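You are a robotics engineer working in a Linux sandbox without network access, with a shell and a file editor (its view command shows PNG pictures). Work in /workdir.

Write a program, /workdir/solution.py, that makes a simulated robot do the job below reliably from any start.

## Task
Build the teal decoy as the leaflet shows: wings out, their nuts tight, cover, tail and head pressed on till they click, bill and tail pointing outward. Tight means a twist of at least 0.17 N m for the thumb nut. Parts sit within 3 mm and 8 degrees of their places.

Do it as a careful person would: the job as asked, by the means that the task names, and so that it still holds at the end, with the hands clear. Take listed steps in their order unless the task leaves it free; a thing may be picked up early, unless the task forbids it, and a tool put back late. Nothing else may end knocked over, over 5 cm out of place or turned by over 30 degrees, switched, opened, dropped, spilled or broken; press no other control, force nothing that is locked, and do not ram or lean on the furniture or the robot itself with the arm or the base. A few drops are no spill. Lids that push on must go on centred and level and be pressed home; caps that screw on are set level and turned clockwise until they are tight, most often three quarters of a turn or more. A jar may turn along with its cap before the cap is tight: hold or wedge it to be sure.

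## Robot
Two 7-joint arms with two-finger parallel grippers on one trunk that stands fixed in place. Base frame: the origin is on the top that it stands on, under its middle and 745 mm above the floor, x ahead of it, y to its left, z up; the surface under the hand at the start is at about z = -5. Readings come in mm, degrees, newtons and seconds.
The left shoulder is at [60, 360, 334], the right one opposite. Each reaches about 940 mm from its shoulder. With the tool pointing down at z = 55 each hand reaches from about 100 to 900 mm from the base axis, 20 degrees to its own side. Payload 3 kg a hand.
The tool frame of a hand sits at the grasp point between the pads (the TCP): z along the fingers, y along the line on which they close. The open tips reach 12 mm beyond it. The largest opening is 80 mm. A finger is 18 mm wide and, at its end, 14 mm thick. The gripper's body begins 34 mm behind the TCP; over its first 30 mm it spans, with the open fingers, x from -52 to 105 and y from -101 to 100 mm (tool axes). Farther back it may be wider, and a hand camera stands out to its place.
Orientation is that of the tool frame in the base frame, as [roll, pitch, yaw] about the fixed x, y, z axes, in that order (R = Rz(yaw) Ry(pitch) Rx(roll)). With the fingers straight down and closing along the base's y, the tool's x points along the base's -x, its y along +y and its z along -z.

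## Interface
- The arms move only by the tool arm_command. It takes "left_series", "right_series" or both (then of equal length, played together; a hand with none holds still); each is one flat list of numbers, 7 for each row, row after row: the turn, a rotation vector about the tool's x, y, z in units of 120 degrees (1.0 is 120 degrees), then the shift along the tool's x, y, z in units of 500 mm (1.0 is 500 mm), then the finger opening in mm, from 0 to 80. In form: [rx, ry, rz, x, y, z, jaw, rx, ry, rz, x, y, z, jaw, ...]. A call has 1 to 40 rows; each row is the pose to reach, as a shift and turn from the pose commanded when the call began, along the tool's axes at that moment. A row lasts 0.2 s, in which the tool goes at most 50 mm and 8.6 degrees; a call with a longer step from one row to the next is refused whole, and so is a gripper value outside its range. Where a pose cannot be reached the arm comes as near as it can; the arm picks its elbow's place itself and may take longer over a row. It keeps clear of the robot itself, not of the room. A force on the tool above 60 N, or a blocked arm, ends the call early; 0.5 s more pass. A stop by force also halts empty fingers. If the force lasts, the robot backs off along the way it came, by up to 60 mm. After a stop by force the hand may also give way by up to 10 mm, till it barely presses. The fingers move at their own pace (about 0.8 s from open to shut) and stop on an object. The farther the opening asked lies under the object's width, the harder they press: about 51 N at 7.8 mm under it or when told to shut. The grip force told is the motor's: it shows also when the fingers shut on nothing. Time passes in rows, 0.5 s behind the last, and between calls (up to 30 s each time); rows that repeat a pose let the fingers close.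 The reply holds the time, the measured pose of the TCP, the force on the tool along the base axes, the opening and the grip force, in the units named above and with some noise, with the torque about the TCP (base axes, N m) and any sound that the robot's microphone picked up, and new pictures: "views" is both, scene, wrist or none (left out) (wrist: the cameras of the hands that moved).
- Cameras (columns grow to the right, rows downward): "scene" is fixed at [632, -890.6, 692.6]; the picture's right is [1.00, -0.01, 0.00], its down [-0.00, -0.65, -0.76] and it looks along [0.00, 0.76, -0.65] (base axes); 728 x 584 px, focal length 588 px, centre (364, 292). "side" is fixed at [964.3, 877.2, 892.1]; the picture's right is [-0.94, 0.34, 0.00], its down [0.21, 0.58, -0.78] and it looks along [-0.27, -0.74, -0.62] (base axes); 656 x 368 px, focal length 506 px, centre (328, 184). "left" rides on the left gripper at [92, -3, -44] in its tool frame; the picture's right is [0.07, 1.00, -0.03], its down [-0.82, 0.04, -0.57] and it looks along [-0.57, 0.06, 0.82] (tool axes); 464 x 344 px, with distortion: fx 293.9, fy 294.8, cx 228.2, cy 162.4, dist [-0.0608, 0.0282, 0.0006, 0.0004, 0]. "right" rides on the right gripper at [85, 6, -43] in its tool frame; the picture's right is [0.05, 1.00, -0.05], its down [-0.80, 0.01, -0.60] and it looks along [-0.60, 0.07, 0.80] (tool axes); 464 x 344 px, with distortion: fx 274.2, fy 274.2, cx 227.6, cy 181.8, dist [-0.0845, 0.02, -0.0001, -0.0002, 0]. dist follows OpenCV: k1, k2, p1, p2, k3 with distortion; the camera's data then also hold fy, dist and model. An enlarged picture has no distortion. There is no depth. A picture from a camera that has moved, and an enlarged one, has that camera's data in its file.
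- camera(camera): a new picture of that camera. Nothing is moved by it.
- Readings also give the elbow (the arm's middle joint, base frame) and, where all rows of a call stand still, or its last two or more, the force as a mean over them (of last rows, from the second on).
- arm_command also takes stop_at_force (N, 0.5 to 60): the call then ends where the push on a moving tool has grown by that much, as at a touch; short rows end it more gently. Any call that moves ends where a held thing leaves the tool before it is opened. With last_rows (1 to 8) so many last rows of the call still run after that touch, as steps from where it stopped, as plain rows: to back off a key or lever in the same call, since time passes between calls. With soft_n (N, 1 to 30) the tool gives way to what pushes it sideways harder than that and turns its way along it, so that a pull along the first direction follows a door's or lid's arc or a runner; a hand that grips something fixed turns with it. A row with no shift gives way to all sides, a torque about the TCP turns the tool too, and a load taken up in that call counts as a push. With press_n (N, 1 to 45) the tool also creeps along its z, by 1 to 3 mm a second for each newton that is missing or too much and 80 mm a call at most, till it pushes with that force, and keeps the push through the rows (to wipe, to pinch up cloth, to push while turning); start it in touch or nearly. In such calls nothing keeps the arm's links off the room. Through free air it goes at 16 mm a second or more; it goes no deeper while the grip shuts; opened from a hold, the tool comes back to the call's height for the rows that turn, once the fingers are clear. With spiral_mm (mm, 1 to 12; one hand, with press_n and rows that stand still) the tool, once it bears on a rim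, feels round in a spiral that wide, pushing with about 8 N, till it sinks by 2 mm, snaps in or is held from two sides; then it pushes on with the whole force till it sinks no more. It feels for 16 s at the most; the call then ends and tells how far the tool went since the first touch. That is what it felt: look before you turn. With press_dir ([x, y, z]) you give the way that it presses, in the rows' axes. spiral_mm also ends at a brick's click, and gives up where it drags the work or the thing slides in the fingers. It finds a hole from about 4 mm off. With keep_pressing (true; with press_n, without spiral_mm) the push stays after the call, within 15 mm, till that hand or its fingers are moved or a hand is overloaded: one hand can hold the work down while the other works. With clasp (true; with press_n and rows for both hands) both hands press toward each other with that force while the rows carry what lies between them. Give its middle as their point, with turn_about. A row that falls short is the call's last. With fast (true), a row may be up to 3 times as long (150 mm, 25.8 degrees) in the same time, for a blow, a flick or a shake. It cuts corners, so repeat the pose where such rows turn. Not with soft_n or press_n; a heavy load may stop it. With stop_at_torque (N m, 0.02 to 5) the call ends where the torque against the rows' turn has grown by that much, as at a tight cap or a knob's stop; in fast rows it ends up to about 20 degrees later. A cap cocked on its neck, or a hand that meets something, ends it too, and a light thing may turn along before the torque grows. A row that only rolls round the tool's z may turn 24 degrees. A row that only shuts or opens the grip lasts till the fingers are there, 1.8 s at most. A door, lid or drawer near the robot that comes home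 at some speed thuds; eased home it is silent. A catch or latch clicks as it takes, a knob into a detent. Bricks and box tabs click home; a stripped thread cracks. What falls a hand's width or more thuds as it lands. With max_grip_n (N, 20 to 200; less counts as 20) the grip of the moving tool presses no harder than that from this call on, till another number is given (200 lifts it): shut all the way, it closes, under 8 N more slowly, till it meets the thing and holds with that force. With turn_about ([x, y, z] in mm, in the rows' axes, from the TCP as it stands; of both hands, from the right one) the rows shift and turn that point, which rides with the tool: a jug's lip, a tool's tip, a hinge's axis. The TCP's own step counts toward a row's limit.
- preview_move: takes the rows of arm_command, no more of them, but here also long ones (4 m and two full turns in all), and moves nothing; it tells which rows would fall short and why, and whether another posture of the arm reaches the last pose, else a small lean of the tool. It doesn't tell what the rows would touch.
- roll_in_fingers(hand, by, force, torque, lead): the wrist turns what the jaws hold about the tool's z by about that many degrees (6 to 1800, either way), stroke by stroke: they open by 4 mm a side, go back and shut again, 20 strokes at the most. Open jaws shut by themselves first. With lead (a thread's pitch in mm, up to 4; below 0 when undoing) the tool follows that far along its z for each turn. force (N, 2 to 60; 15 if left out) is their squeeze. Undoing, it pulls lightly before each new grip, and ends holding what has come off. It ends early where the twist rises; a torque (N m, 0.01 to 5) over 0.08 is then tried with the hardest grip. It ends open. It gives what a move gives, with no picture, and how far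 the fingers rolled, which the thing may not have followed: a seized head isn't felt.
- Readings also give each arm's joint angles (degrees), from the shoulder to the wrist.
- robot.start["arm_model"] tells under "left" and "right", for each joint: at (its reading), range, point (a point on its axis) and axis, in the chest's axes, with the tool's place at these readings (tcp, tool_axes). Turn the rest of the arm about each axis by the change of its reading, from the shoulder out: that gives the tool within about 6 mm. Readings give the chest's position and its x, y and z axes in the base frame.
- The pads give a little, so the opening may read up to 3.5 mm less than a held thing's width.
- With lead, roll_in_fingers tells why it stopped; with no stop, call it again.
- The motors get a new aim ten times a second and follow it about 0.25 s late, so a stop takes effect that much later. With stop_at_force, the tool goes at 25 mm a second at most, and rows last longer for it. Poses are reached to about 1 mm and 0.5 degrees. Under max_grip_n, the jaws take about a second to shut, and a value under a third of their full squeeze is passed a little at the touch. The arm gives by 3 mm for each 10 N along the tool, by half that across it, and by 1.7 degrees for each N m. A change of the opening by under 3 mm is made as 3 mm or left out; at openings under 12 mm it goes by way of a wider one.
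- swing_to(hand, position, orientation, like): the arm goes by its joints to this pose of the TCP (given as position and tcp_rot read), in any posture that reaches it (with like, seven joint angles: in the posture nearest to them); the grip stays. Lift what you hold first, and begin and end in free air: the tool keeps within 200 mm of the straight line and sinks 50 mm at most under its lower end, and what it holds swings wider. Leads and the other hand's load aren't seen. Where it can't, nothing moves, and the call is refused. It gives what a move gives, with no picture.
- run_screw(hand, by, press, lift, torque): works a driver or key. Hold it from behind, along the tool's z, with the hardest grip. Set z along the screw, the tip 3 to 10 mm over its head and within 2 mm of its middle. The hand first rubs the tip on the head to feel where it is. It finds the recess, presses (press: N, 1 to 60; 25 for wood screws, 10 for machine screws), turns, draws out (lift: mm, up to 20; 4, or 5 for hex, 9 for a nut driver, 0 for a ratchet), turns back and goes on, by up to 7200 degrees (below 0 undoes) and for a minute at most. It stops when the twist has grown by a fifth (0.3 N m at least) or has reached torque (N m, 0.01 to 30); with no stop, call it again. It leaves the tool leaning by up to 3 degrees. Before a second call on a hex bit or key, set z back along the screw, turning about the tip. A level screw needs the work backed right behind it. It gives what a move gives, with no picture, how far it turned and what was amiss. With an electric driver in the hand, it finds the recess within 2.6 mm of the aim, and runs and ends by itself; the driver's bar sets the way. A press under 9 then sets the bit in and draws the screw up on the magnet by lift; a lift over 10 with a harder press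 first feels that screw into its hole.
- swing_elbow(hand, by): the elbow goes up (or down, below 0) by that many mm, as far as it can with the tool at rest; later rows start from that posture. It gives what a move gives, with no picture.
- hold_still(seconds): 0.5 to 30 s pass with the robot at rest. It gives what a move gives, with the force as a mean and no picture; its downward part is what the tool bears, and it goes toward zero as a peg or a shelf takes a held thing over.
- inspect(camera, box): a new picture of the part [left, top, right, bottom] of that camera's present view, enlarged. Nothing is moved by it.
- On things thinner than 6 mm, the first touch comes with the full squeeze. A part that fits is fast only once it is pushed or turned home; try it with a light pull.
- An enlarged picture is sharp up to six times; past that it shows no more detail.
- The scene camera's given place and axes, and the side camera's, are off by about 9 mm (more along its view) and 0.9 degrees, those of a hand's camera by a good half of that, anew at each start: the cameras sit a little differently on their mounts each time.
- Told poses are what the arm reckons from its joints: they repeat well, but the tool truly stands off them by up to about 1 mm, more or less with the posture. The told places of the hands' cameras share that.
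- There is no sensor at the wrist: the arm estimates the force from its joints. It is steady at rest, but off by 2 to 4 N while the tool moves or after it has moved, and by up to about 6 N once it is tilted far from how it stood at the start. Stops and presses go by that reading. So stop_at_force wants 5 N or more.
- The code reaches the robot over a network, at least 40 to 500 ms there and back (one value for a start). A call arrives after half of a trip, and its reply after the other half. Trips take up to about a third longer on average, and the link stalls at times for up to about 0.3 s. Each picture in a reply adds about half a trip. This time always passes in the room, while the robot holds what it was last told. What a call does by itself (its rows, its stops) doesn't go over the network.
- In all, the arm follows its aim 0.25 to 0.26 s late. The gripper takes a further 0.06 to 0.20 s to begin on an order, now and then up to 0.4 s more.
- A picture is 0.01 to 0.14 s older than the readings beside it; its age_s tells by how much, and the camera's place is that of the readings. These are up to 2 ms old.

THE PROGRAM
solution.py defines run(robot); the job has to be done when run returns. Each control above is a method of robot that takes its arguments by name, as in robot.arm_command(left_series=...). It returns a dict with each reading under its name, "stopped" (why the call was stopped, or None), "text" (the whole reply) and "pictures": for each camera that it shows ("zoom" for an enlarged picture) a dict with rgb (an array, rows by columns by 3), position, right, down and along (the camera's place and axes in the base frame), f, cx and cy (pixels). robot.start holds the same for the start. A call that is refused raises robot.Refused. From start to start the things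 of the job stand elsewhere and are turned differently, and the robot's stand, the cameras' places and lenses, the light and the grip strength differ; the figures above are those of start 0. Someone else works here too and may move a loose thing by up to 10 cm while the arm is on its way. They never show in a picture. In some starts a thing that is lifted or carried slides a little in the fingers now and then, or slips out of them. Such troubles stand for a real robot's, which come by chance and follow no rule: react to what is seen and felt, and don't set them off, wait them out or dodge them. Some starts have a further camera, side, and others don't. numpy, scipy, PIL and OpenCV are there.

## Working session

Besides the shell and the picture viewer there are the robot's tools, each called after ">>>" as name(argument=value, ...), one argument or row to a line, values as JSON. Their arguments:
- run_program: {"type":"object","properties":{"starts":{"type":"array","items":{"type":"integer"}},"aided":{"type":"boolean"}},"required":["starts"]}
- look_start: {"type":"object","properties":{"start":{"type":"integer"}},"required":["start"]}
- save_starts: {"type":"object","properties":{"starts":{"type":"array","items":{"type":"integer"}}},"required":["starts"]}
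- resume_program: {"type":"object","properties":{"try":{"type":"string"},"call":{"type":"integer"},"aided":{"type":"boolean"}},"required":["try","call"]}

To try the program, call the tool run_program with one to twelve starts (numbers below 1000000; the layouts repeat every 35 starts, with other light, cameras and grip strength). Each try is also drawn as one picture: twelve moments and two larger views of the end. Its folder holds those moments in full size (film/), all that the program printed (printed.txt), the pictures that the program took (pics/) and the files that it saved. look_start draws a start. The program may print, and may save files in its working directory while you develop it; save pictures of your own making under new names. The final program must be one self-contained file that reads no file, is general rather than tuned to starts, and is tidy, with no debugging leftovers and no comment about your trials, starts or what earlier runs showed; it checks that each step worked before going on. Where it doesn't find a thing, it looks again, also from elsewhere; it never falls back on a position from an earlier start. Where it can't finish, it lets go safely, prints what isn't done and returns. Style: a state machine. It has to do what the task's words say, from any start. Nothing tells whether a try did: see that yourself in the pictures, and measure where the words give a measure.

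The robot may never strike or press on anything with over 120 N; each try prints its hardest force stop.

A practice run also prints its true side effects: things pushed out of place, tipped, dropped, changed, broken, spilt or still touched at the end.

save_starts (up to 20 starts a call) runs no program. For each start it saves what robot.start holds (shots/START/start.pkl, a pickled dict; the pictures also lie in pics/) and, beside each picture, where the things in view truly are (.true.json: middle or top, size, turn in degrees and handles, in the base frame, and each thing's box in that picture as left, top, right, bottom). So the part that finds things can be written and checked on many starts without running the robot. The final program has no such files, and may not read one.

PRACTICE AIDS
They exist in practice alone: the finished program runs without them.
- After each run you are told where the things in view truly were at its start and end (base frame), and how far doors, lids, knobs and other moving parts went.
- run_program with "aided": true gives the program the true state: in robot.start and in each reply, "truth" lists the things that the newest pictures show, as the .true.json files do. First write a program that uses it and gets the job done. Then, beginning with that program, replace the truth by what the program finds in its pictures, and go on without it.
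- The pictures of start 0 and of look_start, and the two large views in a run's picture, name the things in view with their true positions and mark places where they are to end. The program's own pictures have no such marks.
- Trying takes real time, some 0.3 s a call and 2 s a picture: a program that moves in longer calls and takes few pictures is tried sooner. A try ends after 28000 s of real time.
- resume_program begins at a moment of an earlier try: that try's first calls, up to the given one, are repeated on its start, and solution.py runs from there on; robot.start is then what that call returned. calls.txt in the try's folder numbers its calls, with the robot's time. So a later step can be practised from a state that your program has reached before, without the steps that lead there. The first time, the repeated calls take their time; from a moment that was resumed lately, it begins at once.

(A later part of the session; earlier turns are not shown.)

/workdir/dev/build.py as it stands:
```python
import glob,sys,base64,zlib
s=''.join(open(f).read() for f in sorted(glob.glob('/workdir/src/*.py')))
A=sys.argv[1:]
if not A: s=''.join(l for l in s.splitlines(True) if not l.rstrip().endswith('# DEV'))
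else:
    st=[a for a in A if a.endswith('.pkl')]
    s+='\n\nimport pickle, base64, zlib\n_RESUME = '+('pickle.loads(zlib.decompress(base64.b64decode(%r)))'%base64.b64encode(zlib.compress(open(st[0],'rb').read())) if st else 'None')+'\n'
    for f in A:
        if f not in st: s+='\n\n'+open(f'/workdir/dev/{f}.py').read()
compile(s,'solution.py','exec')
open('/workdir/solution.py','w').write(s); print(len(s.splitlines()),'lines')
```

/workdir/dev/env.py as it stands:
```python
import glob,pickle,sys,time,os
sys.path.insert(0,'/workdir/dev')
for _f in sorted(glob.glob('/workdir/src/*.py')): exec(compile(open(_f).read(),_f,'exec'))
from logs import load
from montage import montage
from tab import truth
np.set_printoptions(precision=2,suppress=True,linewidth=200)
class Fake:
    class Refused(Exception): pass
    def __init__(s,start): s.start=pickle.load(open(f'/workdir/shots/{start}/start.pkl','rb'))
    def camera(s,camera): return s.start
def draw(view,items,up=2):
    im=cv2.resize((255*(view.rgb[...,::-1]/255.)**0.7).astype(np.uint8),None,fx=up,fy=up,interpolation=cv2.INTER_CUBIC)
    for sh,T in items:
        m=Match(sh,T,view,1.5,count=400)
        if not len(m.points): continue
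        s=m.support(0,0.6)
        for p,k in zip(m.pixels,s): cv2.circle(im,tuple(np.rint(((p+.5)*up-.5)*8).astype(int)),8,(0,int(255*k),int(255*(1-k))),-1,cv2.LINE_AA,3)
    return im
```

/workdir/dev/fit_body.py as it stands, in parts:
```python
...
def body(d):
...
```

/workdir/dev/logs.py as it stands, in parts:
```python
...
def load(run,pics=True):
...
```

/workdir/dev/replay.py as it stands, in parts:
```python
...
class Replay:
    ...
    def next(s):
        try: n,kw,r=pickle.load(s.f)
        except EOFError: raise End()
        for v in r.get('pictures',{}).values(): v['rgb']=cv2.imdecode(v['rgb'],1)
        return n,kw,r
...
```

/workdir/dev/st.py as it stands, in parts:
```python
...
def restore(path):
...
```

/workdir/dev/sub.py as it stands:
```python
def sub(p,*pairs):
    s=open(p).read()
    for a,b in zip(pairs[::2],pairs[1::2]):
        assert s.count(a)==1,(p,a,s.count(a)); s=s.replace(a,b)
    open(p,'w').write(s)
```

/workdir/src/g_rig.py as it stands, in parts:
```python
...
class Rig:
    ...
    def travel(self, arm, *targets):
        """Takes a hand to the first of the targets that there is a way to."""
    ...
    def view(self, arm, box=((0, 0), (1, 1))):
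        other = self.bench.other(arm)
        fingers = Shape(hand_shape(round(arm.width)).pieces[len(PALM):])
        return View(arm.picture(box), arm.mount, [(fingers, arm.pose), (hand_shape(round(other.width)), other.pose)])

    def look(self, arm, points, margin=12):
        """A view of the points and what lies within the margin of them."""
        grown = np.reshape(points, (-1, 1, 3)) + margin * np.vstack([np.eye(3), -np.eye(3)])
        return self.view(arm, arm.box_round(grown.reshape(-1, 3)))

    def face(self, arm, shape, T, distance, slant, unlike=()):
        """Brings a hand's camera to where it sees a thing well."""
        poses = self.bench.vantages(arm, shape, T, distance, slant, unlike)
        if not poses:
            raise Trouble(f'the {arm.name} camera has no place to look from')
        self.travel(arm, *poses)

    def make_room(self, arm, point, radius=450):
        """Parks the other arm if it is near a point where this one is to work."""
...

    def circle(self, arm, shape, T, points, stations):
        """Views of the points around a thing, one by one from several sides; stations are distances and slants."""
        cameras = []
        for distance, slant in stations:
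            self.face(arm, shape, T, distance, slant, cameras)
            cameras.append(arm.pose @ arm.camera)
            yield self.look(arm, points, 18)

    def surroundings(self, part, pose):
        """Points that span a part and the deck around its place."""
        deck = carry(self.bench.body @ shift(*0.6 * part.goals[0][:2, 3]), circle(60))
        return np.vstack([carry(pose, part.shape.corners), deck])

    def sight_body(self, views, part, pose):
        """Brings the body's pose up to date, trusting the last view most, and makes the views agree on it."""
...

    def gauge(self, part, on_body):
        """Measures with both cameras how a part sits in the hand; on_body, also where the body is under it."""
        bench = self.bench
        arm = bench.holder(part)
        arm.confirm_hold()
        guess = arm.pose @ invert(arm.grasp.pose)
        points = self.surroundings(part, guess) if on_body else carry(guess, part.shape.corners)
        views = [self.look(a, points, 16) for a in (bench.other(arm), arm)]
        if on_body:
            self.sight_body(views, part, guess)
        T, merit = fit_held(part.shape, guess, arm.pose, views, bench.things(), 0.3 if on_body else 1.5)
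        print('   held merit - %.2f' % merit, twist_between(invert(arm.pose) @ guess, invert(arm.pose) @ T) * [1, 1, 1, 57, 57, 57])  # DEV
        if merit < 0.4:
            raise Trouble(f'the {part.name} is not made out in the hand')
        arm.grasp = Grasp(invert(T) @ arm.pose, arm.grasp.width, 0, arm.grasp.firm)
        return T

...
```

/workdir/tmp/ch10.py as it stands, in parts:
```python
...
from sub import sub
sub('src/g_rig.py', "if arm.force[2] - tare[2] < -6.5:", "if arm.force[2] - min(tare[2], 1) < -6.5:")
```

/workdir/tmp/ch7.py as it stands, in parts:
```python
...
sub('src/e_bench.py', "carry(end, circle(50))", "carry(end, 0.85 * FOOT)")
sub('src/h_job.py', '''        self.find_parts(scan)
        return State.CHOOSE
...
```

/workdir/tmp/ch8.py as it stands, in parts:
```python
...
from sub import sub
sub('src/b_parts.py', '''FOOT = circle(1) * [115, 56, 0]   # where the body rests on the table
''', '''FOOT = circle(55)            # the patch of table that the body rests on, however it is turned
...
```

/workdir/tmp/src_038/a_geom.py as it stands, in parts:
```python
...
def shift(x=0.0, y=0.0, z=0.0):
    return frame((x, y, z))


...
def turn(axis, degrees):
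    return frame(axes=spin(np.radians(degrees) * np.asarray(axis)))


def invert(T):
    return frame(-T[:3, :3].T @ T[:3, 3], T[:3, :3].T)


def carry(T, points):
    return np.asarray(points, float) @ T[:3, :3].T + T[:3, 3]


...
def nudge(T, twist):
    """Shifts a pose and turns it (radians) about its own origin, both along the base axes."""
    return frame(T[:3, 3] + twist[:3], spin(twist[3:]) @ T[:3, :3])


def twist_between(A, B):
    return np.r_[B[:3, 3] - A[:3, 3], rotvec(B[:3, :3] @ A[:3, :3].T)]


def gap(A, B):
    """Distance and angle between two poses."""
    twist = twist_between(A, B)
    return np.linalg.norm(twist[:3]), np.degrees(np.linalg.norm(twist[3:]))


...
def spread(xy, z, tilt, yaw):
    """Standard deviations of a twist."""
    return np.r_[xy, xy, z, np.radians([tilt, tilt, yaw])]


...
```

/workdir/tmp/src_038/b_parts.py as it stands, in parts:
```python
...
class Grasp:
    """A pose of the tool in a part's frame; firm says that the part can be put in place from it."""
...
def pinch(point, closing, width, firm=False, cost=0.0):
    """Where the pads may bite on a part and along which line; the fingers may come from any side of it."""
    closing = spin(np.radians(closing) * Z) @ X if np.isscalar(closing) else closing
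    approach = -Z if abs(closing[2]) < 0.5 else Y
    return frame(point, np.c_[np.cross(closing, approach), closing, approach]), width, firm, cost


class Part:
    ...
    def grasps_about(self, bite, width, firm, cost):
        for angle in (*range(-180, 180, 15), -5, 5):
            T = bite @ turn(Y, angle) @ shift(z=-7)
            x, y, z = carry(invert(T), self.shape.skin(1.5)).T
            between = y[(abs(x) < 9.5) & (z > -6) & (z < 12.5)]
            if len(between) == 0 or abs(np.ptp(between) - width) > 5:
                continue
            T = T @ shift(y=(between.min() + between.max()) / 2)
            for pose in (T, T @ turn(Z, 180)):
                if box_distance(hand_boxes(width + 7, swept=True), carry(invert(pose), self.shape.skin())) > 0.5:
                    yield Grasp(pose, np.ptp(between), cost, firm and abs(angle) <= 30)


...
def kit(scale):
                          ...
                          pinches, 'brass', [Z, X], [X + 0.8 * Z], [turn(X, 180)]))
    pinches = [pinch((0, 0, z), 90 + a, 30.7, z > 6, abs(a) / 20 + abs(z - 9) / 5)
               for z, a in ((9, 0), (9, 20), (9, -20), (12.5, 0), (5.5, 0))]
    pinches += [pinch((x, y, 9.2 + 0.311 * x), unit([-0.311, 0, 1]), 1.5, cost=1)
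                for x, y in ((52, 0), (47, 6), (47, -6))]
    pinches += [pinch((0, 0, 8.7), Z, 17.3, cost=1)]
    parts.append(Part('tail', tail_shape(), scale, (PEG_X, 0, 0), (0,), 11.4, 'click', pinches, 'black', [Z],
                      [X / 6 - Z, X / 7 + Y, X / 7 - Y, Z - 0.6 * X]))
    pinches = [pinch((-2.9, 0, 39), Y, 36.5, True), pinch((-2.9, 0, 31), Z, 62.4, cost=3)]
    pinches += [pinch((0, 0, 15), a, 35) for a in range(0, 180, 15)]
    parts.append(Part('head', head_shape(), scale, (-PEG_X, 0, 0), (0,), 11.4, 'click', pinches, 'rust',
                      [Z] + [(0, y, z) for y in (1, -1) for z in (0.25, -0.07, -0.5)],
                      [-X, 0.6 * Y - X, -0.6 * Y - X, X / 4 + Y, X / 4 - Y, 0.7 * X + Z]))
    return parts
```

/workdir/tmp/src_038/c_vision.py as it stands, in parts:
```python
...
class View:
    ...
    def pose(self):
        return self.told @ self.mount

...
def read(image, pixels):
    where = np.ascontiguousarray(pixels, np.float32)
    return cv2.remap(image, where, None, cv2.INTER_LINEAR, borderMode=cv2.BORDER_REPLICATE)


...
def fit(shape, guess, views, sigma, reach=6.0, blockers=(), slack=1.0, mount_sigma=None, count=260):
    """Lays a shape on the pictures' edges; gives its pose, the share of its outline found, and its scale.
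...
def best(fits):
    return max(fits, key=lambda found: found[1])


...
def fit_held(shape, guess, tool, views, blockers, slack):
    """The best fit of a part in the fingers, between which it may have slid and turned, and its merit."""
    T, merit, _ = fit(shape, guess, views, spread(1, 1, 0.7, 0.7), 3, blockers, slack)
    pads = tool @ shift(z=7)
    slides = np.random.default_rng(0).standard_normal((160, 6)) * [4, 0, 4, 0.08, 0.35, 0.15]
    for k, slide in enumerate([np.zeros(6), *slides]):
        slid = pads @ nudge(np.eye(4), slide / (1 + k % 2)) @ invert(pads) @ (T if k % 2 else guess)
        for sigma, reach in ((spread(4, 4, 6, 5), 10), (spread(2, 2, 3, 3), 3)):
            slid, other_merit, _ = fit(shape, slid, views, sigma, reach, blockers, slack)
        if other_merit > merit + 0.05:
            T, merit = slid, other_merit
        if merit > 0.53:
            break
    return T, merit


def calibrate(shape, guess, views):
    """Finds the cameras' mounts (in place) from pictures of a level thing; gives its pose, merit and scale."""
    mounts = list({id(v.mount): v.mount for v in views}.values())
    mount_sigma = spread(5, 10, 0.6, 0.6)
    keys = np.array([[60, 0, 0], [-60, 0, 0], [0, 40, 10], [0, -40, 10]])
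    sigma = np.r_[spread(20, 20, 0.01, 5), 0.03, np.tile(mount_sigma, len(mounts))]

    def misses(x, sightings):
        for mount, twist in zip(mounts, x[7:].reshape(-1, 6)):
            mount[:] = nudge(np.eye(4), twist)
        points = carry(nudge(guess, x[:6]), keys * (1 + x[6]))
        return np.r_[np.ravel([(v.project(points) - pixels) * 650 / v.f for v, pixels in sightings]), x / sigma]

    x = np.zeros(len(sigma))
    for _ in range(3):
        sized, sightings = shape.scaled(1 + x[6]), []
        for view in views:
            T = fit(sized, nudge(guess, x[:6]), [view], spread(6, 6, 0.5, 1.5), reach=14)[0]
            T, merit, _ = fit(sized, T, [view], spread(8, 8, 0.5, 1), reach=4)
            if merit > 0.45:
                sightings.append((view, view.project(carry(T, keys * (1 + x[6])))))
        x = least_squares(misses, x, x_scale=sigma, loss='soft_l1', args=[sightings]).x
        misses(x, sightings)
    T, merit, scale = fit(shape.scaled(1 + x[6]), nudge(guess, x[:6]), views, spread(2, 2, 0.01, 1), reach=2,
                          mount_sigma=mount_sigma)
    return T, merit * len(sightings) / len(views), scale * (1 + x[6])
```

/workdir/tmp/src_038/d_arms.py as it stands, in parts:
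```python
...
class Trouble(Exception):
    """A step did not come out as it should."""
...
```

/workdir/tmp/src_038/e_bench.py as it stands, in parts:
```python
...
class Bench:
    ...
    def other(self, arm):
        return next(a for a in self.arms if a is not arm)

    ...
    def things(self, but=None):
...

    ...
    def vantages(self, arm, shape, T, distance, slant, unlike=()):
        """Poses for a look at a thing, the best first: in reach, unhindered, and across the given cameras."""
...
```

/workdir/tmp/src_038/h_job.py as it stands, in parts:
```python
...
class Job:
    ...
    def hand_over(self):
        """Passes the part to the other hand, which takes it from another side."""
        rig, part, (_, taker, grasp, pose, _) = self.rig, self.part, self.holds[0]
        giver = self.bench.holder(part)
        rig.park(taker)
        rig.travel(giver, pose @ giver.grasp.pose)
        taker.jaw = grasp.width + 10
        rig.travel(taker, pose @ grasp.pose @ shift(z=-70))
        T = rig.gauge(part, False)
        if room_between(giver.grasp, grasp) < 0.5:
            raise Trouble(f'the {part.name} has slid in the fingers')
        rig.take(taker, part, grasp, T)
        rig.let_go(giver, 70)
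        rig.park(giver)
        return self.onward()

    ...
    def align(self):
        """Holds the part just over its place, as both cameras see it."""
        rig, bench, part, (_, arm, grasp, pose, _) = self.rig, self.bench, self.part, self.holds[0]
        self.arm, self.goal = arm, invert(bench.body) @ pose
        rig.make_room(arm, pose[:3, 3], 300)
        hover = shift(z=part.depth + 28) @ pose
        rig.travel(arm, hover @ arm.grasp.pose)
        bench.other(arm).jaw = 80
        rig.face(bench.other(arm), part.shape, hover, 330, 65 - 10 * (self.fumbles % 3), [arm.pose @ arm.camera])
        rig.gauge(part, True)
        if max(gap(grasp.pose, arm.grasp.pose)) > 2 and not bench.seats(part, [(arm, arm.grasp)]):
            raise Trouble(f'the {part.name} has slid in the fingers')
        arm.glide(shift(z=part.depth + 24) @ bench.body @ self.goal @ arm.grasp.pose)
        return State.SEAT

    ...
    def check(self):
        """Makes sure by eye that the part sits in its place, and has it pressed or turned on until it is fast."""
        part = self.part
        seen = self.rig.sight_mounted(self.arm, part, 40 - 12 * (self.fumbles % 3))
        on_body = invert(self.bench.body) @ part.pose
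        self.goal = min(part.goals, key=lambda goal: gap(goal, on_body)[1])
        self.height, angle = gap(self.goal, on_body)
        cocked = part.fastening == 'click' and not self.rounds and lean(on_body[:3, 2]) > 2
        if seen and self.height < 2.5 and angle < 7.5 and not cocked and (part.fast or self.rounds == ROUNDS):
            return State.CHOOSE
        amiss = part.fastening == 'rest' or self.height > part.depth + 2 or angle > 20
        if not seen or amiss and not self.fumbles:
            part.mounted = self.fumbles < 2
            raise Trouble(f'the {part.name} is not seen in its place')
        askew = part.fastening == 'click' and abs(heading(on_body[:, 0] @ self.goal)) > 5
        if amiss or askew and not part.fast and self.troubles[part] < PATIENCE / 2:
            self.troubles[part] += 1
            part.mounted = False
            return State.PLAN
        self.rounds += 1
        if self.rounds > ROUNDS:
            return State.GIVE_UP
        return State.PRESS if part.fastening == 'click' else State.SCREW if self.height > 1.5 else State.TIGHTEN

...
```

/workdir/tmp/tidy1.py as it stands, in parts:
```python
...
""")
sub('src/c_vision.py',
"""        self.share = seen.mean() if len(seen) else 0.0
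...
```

```bash
cd /workdir && cat > dev/t58.py <<'EOF'
"""collects the in-hand pictures of tails and heads"""
from st import *
import re
out=[]
for run in sorted(glob.glob('runs/03[168]_*')):
    O=open(run+'/out.txt').read(); want={}
    for m in re.finditer(r'SEAT (tail|head) +#(\d+)',O):
        n=int(m[2]); S=max(int(x) for x in re.findall(r'CHOOSE.*#(\d+)',O) if int(x)<n); want[n]=(m[1],S)
    f=open(run+'/log.pkl','rb'); k=0; P={}; R={}
    while want and k<=max(want):
        n,kw,r=pickle.load(f)
        if n=='refused': continue
        if k in want: out.append((run,*want[k],dict(P),dict(R)))
        if n=='inspect': P[kw['camera']]=r['pictures']['zoom']
        elif n not in('camera','start'): R.update(r)
        k+=1
pickle.dump(out,open('tmp/held.pkl','wb')); print(len(out))
EOF
python3 dev/t58.py; cat > dev/t59.py <<'EOF'
from st import *
import io,contextlib
def cases(sel):
  for run,name,S,P,R in pickle.load(open('tmp/held.pkl','rb')):
    if name!=sel: continue
    job,b,L=restore(f'{run}/state_{S}.pkl'); del L; rig=job.rig; b.arms[0].readings.update(R)
    for a in b.arms: P[a.name]['rgb']=cv2.imdecode(P[a.name]['rgb'],1); a.picture=lambda box=None,a=a:P[a.name]
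    part=next(p for p in b.parts if p.name==name); hover=shift(z=part.depth+28)@b.body@part.goals[0]
    arm,g=min(((a,g) for a in b.arms for g in part.grasps if g.firm),key=lambda x:sum(gap(hover@x[1].pose,x[0].pose)))
    arm.part,arm.grasp=part,g; guess=arm.pose@invert(g.pose)
    views=[rig.view(b.other(arm)),rig.view(arm)]
    with contextlib.redirect_stdout(io.StringIO()): rig.sight_body(views,part,guess)
    yield run,b,arm,part,guess,views
if __name__=='__main__':
  for run,b,arm,part,guess,views in cases(sys.argv[1]):
    t=time.time(); F=[fit_held(part.shape,guess@turn(Z,a),arm.pose,views,b.things(),.3) for a in (0,-7,7,-12,12)]
    print(run[-3:],' '.join('%5.1f/%.2f'%(twist_between(guess,T)[5]*57.3,m) for T,m in F),'%.0fs'%(time.time()-t),flush=True)
EOF
export OMP_NUM_THREADS=1 OPENBLAS_NUM_THREADS=1; python3 dev/t59.py tail > tmp/a.txt & python3 dev/t59.py head > tmp/b.txt; wait; paste tmp/a.txt tmp/b.txt
```

```text
44
210  -0.9/0.66  -1.0/0.66  -1.0/0.66  -1.0/0.66  -1.0/0.66 1s	210  -0.5/0.66  -0.5/0.66  -0.5/0.66  -0.5/0.66  -0.5/0.66 1s
213   0.5/0.61   0.6/0.61   0.6/0.61 -11.8/0.53   0.6/0.61 1s	213   0.2/0.63   0.3/0.64   0.3/0.64   0.2/0.64   0.3/0.64 1s
218  -0.1/0.67  -0.1/0.67   7.1/0.61  -0.1/0.67  11.8/0.57 1s	218  -0.1/0.67  -0.1/0.68  -0.1/0.68  -6.8/0.58  -0.1/0.68 1s
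219   0.1/0.68  -5.9/0.70   6.4/0.71  -5.2/0.71   5.0/0.72 1s	220  -0.1/0.68  -0.0/0.68  -0.0/0.68  -0.0/0.68  -0.0/0.68 1s
220   0.4/0.63   0.4/0.63   0.4/0.63   0.4/0.63  12.0/0.55 1s	221   0.1/0.61   0.4/0.61   0.4/0.61   0.4/0.61   0.4/0.60 1s
221  -0.1/0.67  -6.0/0.64  -0.3/0.67  -1.0/0.68  -0.2/0.67 1s	222   0.3/0.60   0.4/0.60   0.4/0.60   0.4/0.60   0.4/0.60 1s
222  -0.7/0.64  -0.8/0.64  -0.8/0.64  -0.8/0.64  11.9/0.58 1s	223  -0.0/0.64   0.1/0.64   0.1/0.64   0.1/0.64   0.1/0.64 1s
223   0.5/0.69   0.9/0.69   5.0/0.65   0.9/0.69   1.2/0.69 1s	231  -0.3/0.55  -0.1/0.56  -0.1/0.56  -0.1/0.56  -0.1/0.56 2s
231  -0.4/0.61  -1.2/0.62  -1.2/0.62  -1.2/0.61  -1.2/0.62 1s	232  -0.1/0.63  -0.4/0.64  -0.3/0.64  -0.4/0.64  -0.3/0.64 1s
232   0.5/0.68   0.6/0.68   0.6/0.68   0.6/0.68   0.6/0.68 1s	233   0.0/0.62  -0.0/0.63  -0.0/0.63  -0.0/0.63  -0.0/0.63 1s
233   0.4/0.62   0.4/0.62   0.4/0.62   0.4/0.63   0.4/0.63 1s	234   0.1/0.70   0.2/0.70   0.1/0.69   0.2/0.70   0.1/0.69 1s
234   6.7/0.63   6.6/0.62   6.7/0.62   6.6/0.62   8.3/0.59 1s	235  -0.1/0.66  -0.0/0.67   0.0/0.67   0.0/0.67   0.0/0.66 1s
235   0.1/0.65   0.1/0.65   0.1/0.65   0.1/0.65   0.1/0.65 1s	236  -0.0/0.63  -0.0/0.63  -0.0/0.63  -0.0/0.63   0.0/0.62 1s
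236   0.0/0.61   0.0/0.61  -0.0/0.61   0.0/0.61   0.0/0.61 1s	237   0.1/0.66   0.4/0.66   0.4/0.66   0.3/0.66   0.4/0.66 1s
237  -0.2/0.69  -0.4/0.69  -0.4/0.69  -8.3/0.56  -0.4/0.69 1s	238   0.0/0.59   0.1/0.59   0.1/0.59   0.1/0.58   0.1/0.59 1s
238  -0.3/0.66  -7.1/0.60  -0.4/0.66 -11.6/0.60  11.8/0.55 1s	239  -0.0/0.61  -5.5/0.58  -0.2/0.61  -3.9/0.61  -0.1/0.61 1s
239  -0.0/0.64  -6.1/0.59  -0.2/0.64  -5.4/0.63  -0.1/0.64 1s	240  -0.0/0.62  -0.0/0.62   0.1/0.63   0.1/0.62   0.1/0.63 1s
240   0.3/0.63   0.3/0.63   0.3/0.63   0.3/0.63   0.4/0.63 1s	241  -0.2/0.65  -0.2/0.65  -0.2/0.65  -0.3/0.65  -0.2/0.65 2s
241  -0.3/0.63  -0.4/0.63  -0.4/0.63  -0.4/0.63  -0.4/0.63 1s	242   0.1/0.67   0.2/0.66   0.2/0.66   0.2/0.66   0.2/0.66 1s
242   0.3/0.65   0.4/0.65   0.4/0.65   0.4/0.65   0.4/0.65 1s	243  -0.1/0.59  -0.1/0.59  -0.1/0.59  -0.1/0.60  -0.1/0.59 1s
243  -0.0/0.58   0.2/0.58   0.3/0.58   0.2/0.58   0.3/0.58 1s	244  -0.2/0.69  -0.5/0.69  -0.4/0.69  -0.3/0.69  -0.4/0.69 1s
244   0.1/0.69   0.3/0.69   0.3/0.69   0.3/0.69   0.5/0.68 1s	
245  -0.1/0.56  -8.2/0.66   6.5/0.53 -11.1/0.62  -2.3/0.58 10s	
```

```bash
cd /workdir && cat > tmp/ch11.py <<'EOF'
import sys; sys.path.insert(0,'dev')
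from sub import sub
s=open('src/c_vision.py').read(); a=s.index("    T, merit, _ = fit(shape, guess, views, spread(1, 1, 0.7, 0.7)"); e=s.index("def calibrate")
sub('src/c_vision.py', s[a:e], '''    def slid(T):
        for sigma, reach in ((spread(4, 4, 6, 5), 10), (spread(2, 2, 3, 3), 3)):
            T, share, _ = fit(shape, T, views, sigma, reach, blockers, slack)
        return T, share - 0.04

    as_taken = fit(shape, guess, views, spread(1, 1, 0.7, 0.7), 3, blockers, slack)[:2]
    found, pads = best([as_taken] + [slid(guess @ turn(Z, a)) for a in range(-20, 21, 5)]), tool @ shift(z=7)
    for k, slide in enumerate(np.random.default_rng(0).standard_normal((160, 6)) * [4, 0, 4, 0.08, 0.35, 0.15]):
        if found[1] > 0.53:
            break
        start = pads @ nudge(np.eye(4), slide / (1 + k % 2)) @ invert(pads) @ (found[0] if k % 2 else guess)
        found = best([found, slid(start)])
    return found


''')
sub('src/g_rig.py', '''    def circle(self, arm, shape, T, points, stations):
''', '''    def circle(self, arm, shape, T, points, stations, unlike=()):
''', "        cameras = []\n", "        cameras = list(unlike)\n",
'''    def gauge(self, part, on_body):
        """Measures with both cameras how a part sits in the hand; on_body, also where the body is under it."""
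''', '''    def gauge(self, part, stations=()):
        """Measures how a part sits in the hand; given stations for the other hand, also where the body is under it."""
''', '''        guess = arm.pose @ invert(arm.grasp.pose)
        points = self.surroundings(part, guess) if on_body else carry(guess, part.shape.corners)
        views = [self.look(a, points, 16) for a in (bench.other(arm), arm)]
        if on_body:
''', '''        other, guess = bench.other(arm), arm.pose @ invert(arm.grasp.pose)
        points = self.surroundings(part, guess) if stations else carry(guess, part.shape.corners)
        views = list(self.circle(other, part.shape, guess, points, stations, [arm.pose @ arm.camera]))
        views = (views or [self.look(other, points, 16)]) + [self.look(arm, points, 16)]
        if stations:
''', "0.3 if on_body else 1.5", "0.3 if stations else 1.5",
'''    def face(self, arm, shape, T, distance, slant, unlike=()):
        """Brings a hand's camera to where it sees a thing well."""
        poses = self.bench.vantages(arm, shape, T, distance, slant, unlike)
        if not poses:
            raise Trouble(f'the {arm.name} camera has no place to look from')
        self.travel(arm, *poses)

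''', '', '''            self.face(arm, shape, T, distance, slant, cameras)
''', '''            poses = self.bench.vantages(arm, shape, T, distance, slant, cameras)
            if not poses:
                raise Trouble(f'the {arm.name} camera has no place to look from')
            self.travel(arm, *poses)
''')
sub('src/h_job.py', "rig.gauge(part, False)", "rig.gauge(part)", '''        bench.other(arm).jaw = 80
        rig.face(bench.other(arm), part.shape, hover, 330, 65 - 10 * (self.fumbles % 3), [arm.pose @ arm.camera])
        rig.gauge(part, True)
''', '''        bench.other(arm).jaw, slant = 80, 65 - 10 * (self.fumbles % 3)
        unkeyed = part.name in ('tail', 'head')   # nothing but the eye sets their turn, and the click makes it final
        rig.gauge(part, [(330, slant), (330, 55)] if unkeyed else [(330, slant)])
''')
sub('src/b_parts.py', '''                    yield Grasp(pose, np.ptp(between), cost, firm and abs(angle) <= 30)
''', '''                    unseen = self.fastening == 'click' and carry(invert(pose), self.shape.middle)[0] < -10
                    yield Grasp(pose, np.ptp(between), cost + 0.5 * unseen, firm and abs(angle) <= 30)
''')
EOF
python3 tmp/ch11.py; grep -n "\.face(" src/*.py; sed -i "s/print(run\[-3:\],/print(run[-3:],'%3.0f'%carry(invert(arm.grasp.pose),part.shape.middle)[0],/; s/(0,-7,7,-12,12)/(0,-7,12)/" dev/t59.py
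export OMP_NUM_THREADS=1 OPENBLAS_NUM_THREADS=1; python3 dev/t59.py tail > tmp/a.txt & python3 dev/t59.py head > tmp/b.txt; wait; paste tmp/a.txt tmp/b.txt
```

```text
210 -23  -0.9/0.66  -1.0/0.62  -1.0/0.62 3s	210 -15  -0.5/0.66  -0.5/0.62  -0.5/0.62 3s
213 -22   0.5/0.61   0.6/0.57   0.6/0.57 3s	213 -15   0.2/0.63   0.3/0.60   0.3/0.60 3s
218 -24  -0.1/0.67  -0.1/0.63  -0.1/0.63 3s	218 -15  -0.1/0.67  -0.1/0.64  -0.1/0.64 3s
219 -23   0.1/0.68  -5.9/0.70   5.0/0.68 3s	220  13  -0.1/0.68  -0.0/0.64  -0.0/0.64 3s
220 -23   0.4/0.63   0.4/0.59   0.4/0.59 3s	221 -15   0.1/0.61   0.4/0.57   0.4/0.57 3s
221 -23  -0.1/0.67  -0.8/0.65  -0.9/0.64 3s	222 -16   0.3/0.60   0.4/0.56   0.4/0.56 3s
222  23  -0.7/0.64  -0.8/0.60  -0.8/0.60 3s	223 -15  -0.0/0.64   0.1/0.60   0.1/0.60 3s
223 -23   0.5/0.69   1.1/0.65   1.1/0.65 3s	231 -15  -0.3/0.55  -0.1/0.52  -0.1/0.52 37s
231  24  -0.4/0.61  -1.2/0.58  -1.2/0.58 3s	232 -15  -0.1/0.63  -0.4/0.60  -0.4/0.60 3s
232  24   0.5/0.68   0.6/0.64   0.6/0.64 3s	233 -15   0.0/0.62  -0.0/0.59  -0.0/0.59 3s
233 -23   0.4/0.62   0.4/0.59   0.4/0.59 3s	234 -15   0.1/0.70   0.2/0.66   0.2/0.66 3s
234  21   6.7/0.59   6.6/0.59   8.3/0.59 3s	235 -16  -0.1/0.66   0.0/0.63   0.0/0.63 3s
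235  24   0.1/0.65   0.1/0.61   0.1/0.61 3s	236 -15  -0.0/0.63  -0.0/0.59   0.0/0.59 3s
236  23   0.0/0.61   0.0/0.57   0.0/0.57 3s	237 -15   0.1/0.66   0.4/0.62   0.3/0.62 3s
237 -23  -0.2/0.69  -0.4/0.65  -0.4/0.65 2s	238 -15   0.0/0.59   0.1/0.55   0.1/0.55 3s
238 -23  -0.3/0.66  -0.4/0.62  -0.4/0.62 3s	239 -15  -0.0/0.61  -0.2/0.58  -0.2/0.57 3s
239 -23  -0.0/0.64  -0.5/0.60  -0.2/0.60 2s	240 -15  -0.0/0.62   0.1/0.59   0.1/0.59 3s
240 -23   0.3/0.63   0.4/0.59   0.3/0.59 3s	241 -15  -0.2/0.65  -0.2/0.61  -0.2/0.61 3s
241 -23  -0.3/0.63  -0.4/0.59  -0.4/0.59 3s	242 -15   0.1/0.67   0.2/0.62   0.2/0.62 3s
242 -23   0.3/0.65   0.4/0.61   0.4/0.61 3s	243 -16  -0.1/0.55  -0.1/0.56  -0.1/0.55 3s
243 -23  -0.0/0.58   0.2/0.54   0.2/0.54 3s	244 -15  -0.2/0.69  -0.4/0.65  -0.3/0.65 3s
244 -24   0.1/0.69   0.3/0.65   0.3/0.65 3s	
245 -23  -8.5/0.61  -8.2/0.66  -8.5/0.61 3s	
```

```bash
cd /workdir && cat > tmp/ch12.py <<'EOF'
import sys; sys.path.insert(0,'dev')
from sub import sub
sub('src/b_parts.py', '''                    unseen = self.fastening == 'click' and carry(invert(pose), self.shape.middle)[0] < -10
                    yield Grasp(pose, np.ptp(between), cost + 0.5 * unseen, firm and abs(angle) <= 30)
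''', '''                    yield Grasp(pose, np.ptp(between), cost, firm and abs(angle) <= 30)
''', '''    pinches = [pinch((-2.9, 0, 39), Y''', '''    for grasp in parts[-1].grasps:
        grasp.cost += 0.5 * (grasp.pose[0, 0] < 0)   # the hand's camera had best be on the fan's side
    pinches = [pinch((-2.9, 0, 39), Y''')
sub('src/h_job.py', "angle < 7.5", "angle < 8")
EOF
python3 tmp/ch12.py; f() { grep -v "   found\|stopped in row\|body merit\|body anew\|^CHOOSE\|^SEARCH" | cut -c1-150; }; sed -n '/EXAMINE head/,$p' runs/038_start238/out.txt | f | head -34; sed -n '/ALIGN battery/,/EXAMINE motor/p' runs/038_start244/out.txt | f | head -24
```

```text
EXAMINE head  #190 t=473
   examined 0.71 [516.64 181.89  22.56] 76.2
PLAN head  #196 t=521
DRAG head  #196 t=521
SHOVE head  #196 t=521
RECOVER head  #201 t=569
EXAMINE right wing  #242 t=636
   examined 0.72 [ 554.13 -403.92    9.08] 9.9
PLAN right wing  #246 t=660
   plan False [('right', 1.1, 5.4, 10), ('right', 1.1, 3.2, 0)]
PICK right wing  #246 t=660
   last look 0.71 [-0.01 -0.24  0.06 -0.07  0.04 -0.14]
   took 24.8 25.7 [-1.6  1.8  1.1] [0.32 0.24]
   lifted [ 0.8 -1.1 -1.1]
ALIGN right wing  #253 t=677
   held merit - 0.65 [-0.22 -0.34  0.1   0.42  0.29 -0.36]
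SEAT right wing  #258 t=693
   short -0.0 [-2.5  0.5  1.3] [ 0.19  0.15 -0.  ]
CHECK right wing  #261 t=700
   check 0.67 [ 0.32 -0.53  0.8  -4.1  -0.19 -0.13]
EXAMINE left wing  #266 t=716
   examined 0.76 [ 550.82 -211.71   14.78] 0.3
PLAN left wing  #273 t=742
   plan False [('right', 1.0, 4.3, 0), ('right', 1.1, 3.2, 0)]
PICK left wing  #273 t=742
   last look 0.79 [-0.32  0.   -0.08  0.05 -0.08  0.02]
   took 24.8 25.7 [-1.9  1.1  1.6] [0.5  0.38]
   lifted [ 0.   0.5 -2.2]
ALIGN left wing  #280 t=756
   held merit - 0.68 [ 0.18 -0.44  0.21 -0.18  0.01  0.25]
SEAT left wing  #285 t=768
   short 0.0 [-1.5  0.3  1.2] [-0.23  0.55  0.04]
CHECK left wing  #288 t=776
   check 0.70 [-0.23  0.36  0.26  3.36  0.04  0.15]
ALIGN battery  #78 t=227
   held merit - 0.80 [ 0.19 -0.34 -0.08  0.28  0.19  0.12]
SEAT battery  #83 t=244
   short 4.2 [-0.5 -2.1  1.7] [0.04 0.18 4.21]
   short 4.0 [ 1.  -1.9  0. ] [-0.76  0.38  4.01]
      [90 arm_command] the left tool went since the first touch: [4.0, 0.9, -0.5]
   short 3.5 [-1.1 -0.7  0.5] [2.54 0.68 3.51]
   lifted [ 0.5 -0.2 -0.7]
Trouble: the battery does not go into its place
RECOVER battery  #92 t=278
Trouble: the battery slipped out of the left hand
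RECOVER battery  #93 t=280
EXAMINE battery  #132 t=350
   examined 0.83 [611.96  57.88  77.01] 13.7
PLAN battery  #136 t=394
   plan False [('left', 0.6, 17.4, 11), ('left', 1.2, 3.9, 5)]
PICK battery  #136 t=394
   last look 0.81 [ 0.7   0.28  0.15 -0.11 -0.15 -0.44]
   took 27.3 28.0 [-0.1 -1.4 -0.6] [0.59 0.34]
   lifted [0.8 1.3 1.3]
ALIGN battery  #144 t=415
   held merit - 0.76 [ 2.   -0.53  2.95  0.09  2.41 -0.05]
SEAT battery  #150 t=434
   short 0.2 [-0.2  0.9  1.1] [0.62 0.12 0.21]
```

```bash
cd /workdir && python3 dev/build.py logwrap && wc -l solution.py src/*.py && python3 -c "import solution" && ls runs | tail -12
```

```text
2215 lines
  2215 solution.py
   266 src/a_geom.py
   188 src/b_parts.py
   236 src/c_vision.py
   240 src/d_arms.py
   390 src/e_bench.py
   186 src/f_find.py
   209 src/g_rig.py
   446 src/h_job.py
  4376 total
036_start236
036_start237
037_start230
038_start238
038_start239
038_start240
038_start241
038_start242
038_start243
038_start244
038_start245
039_start245
```

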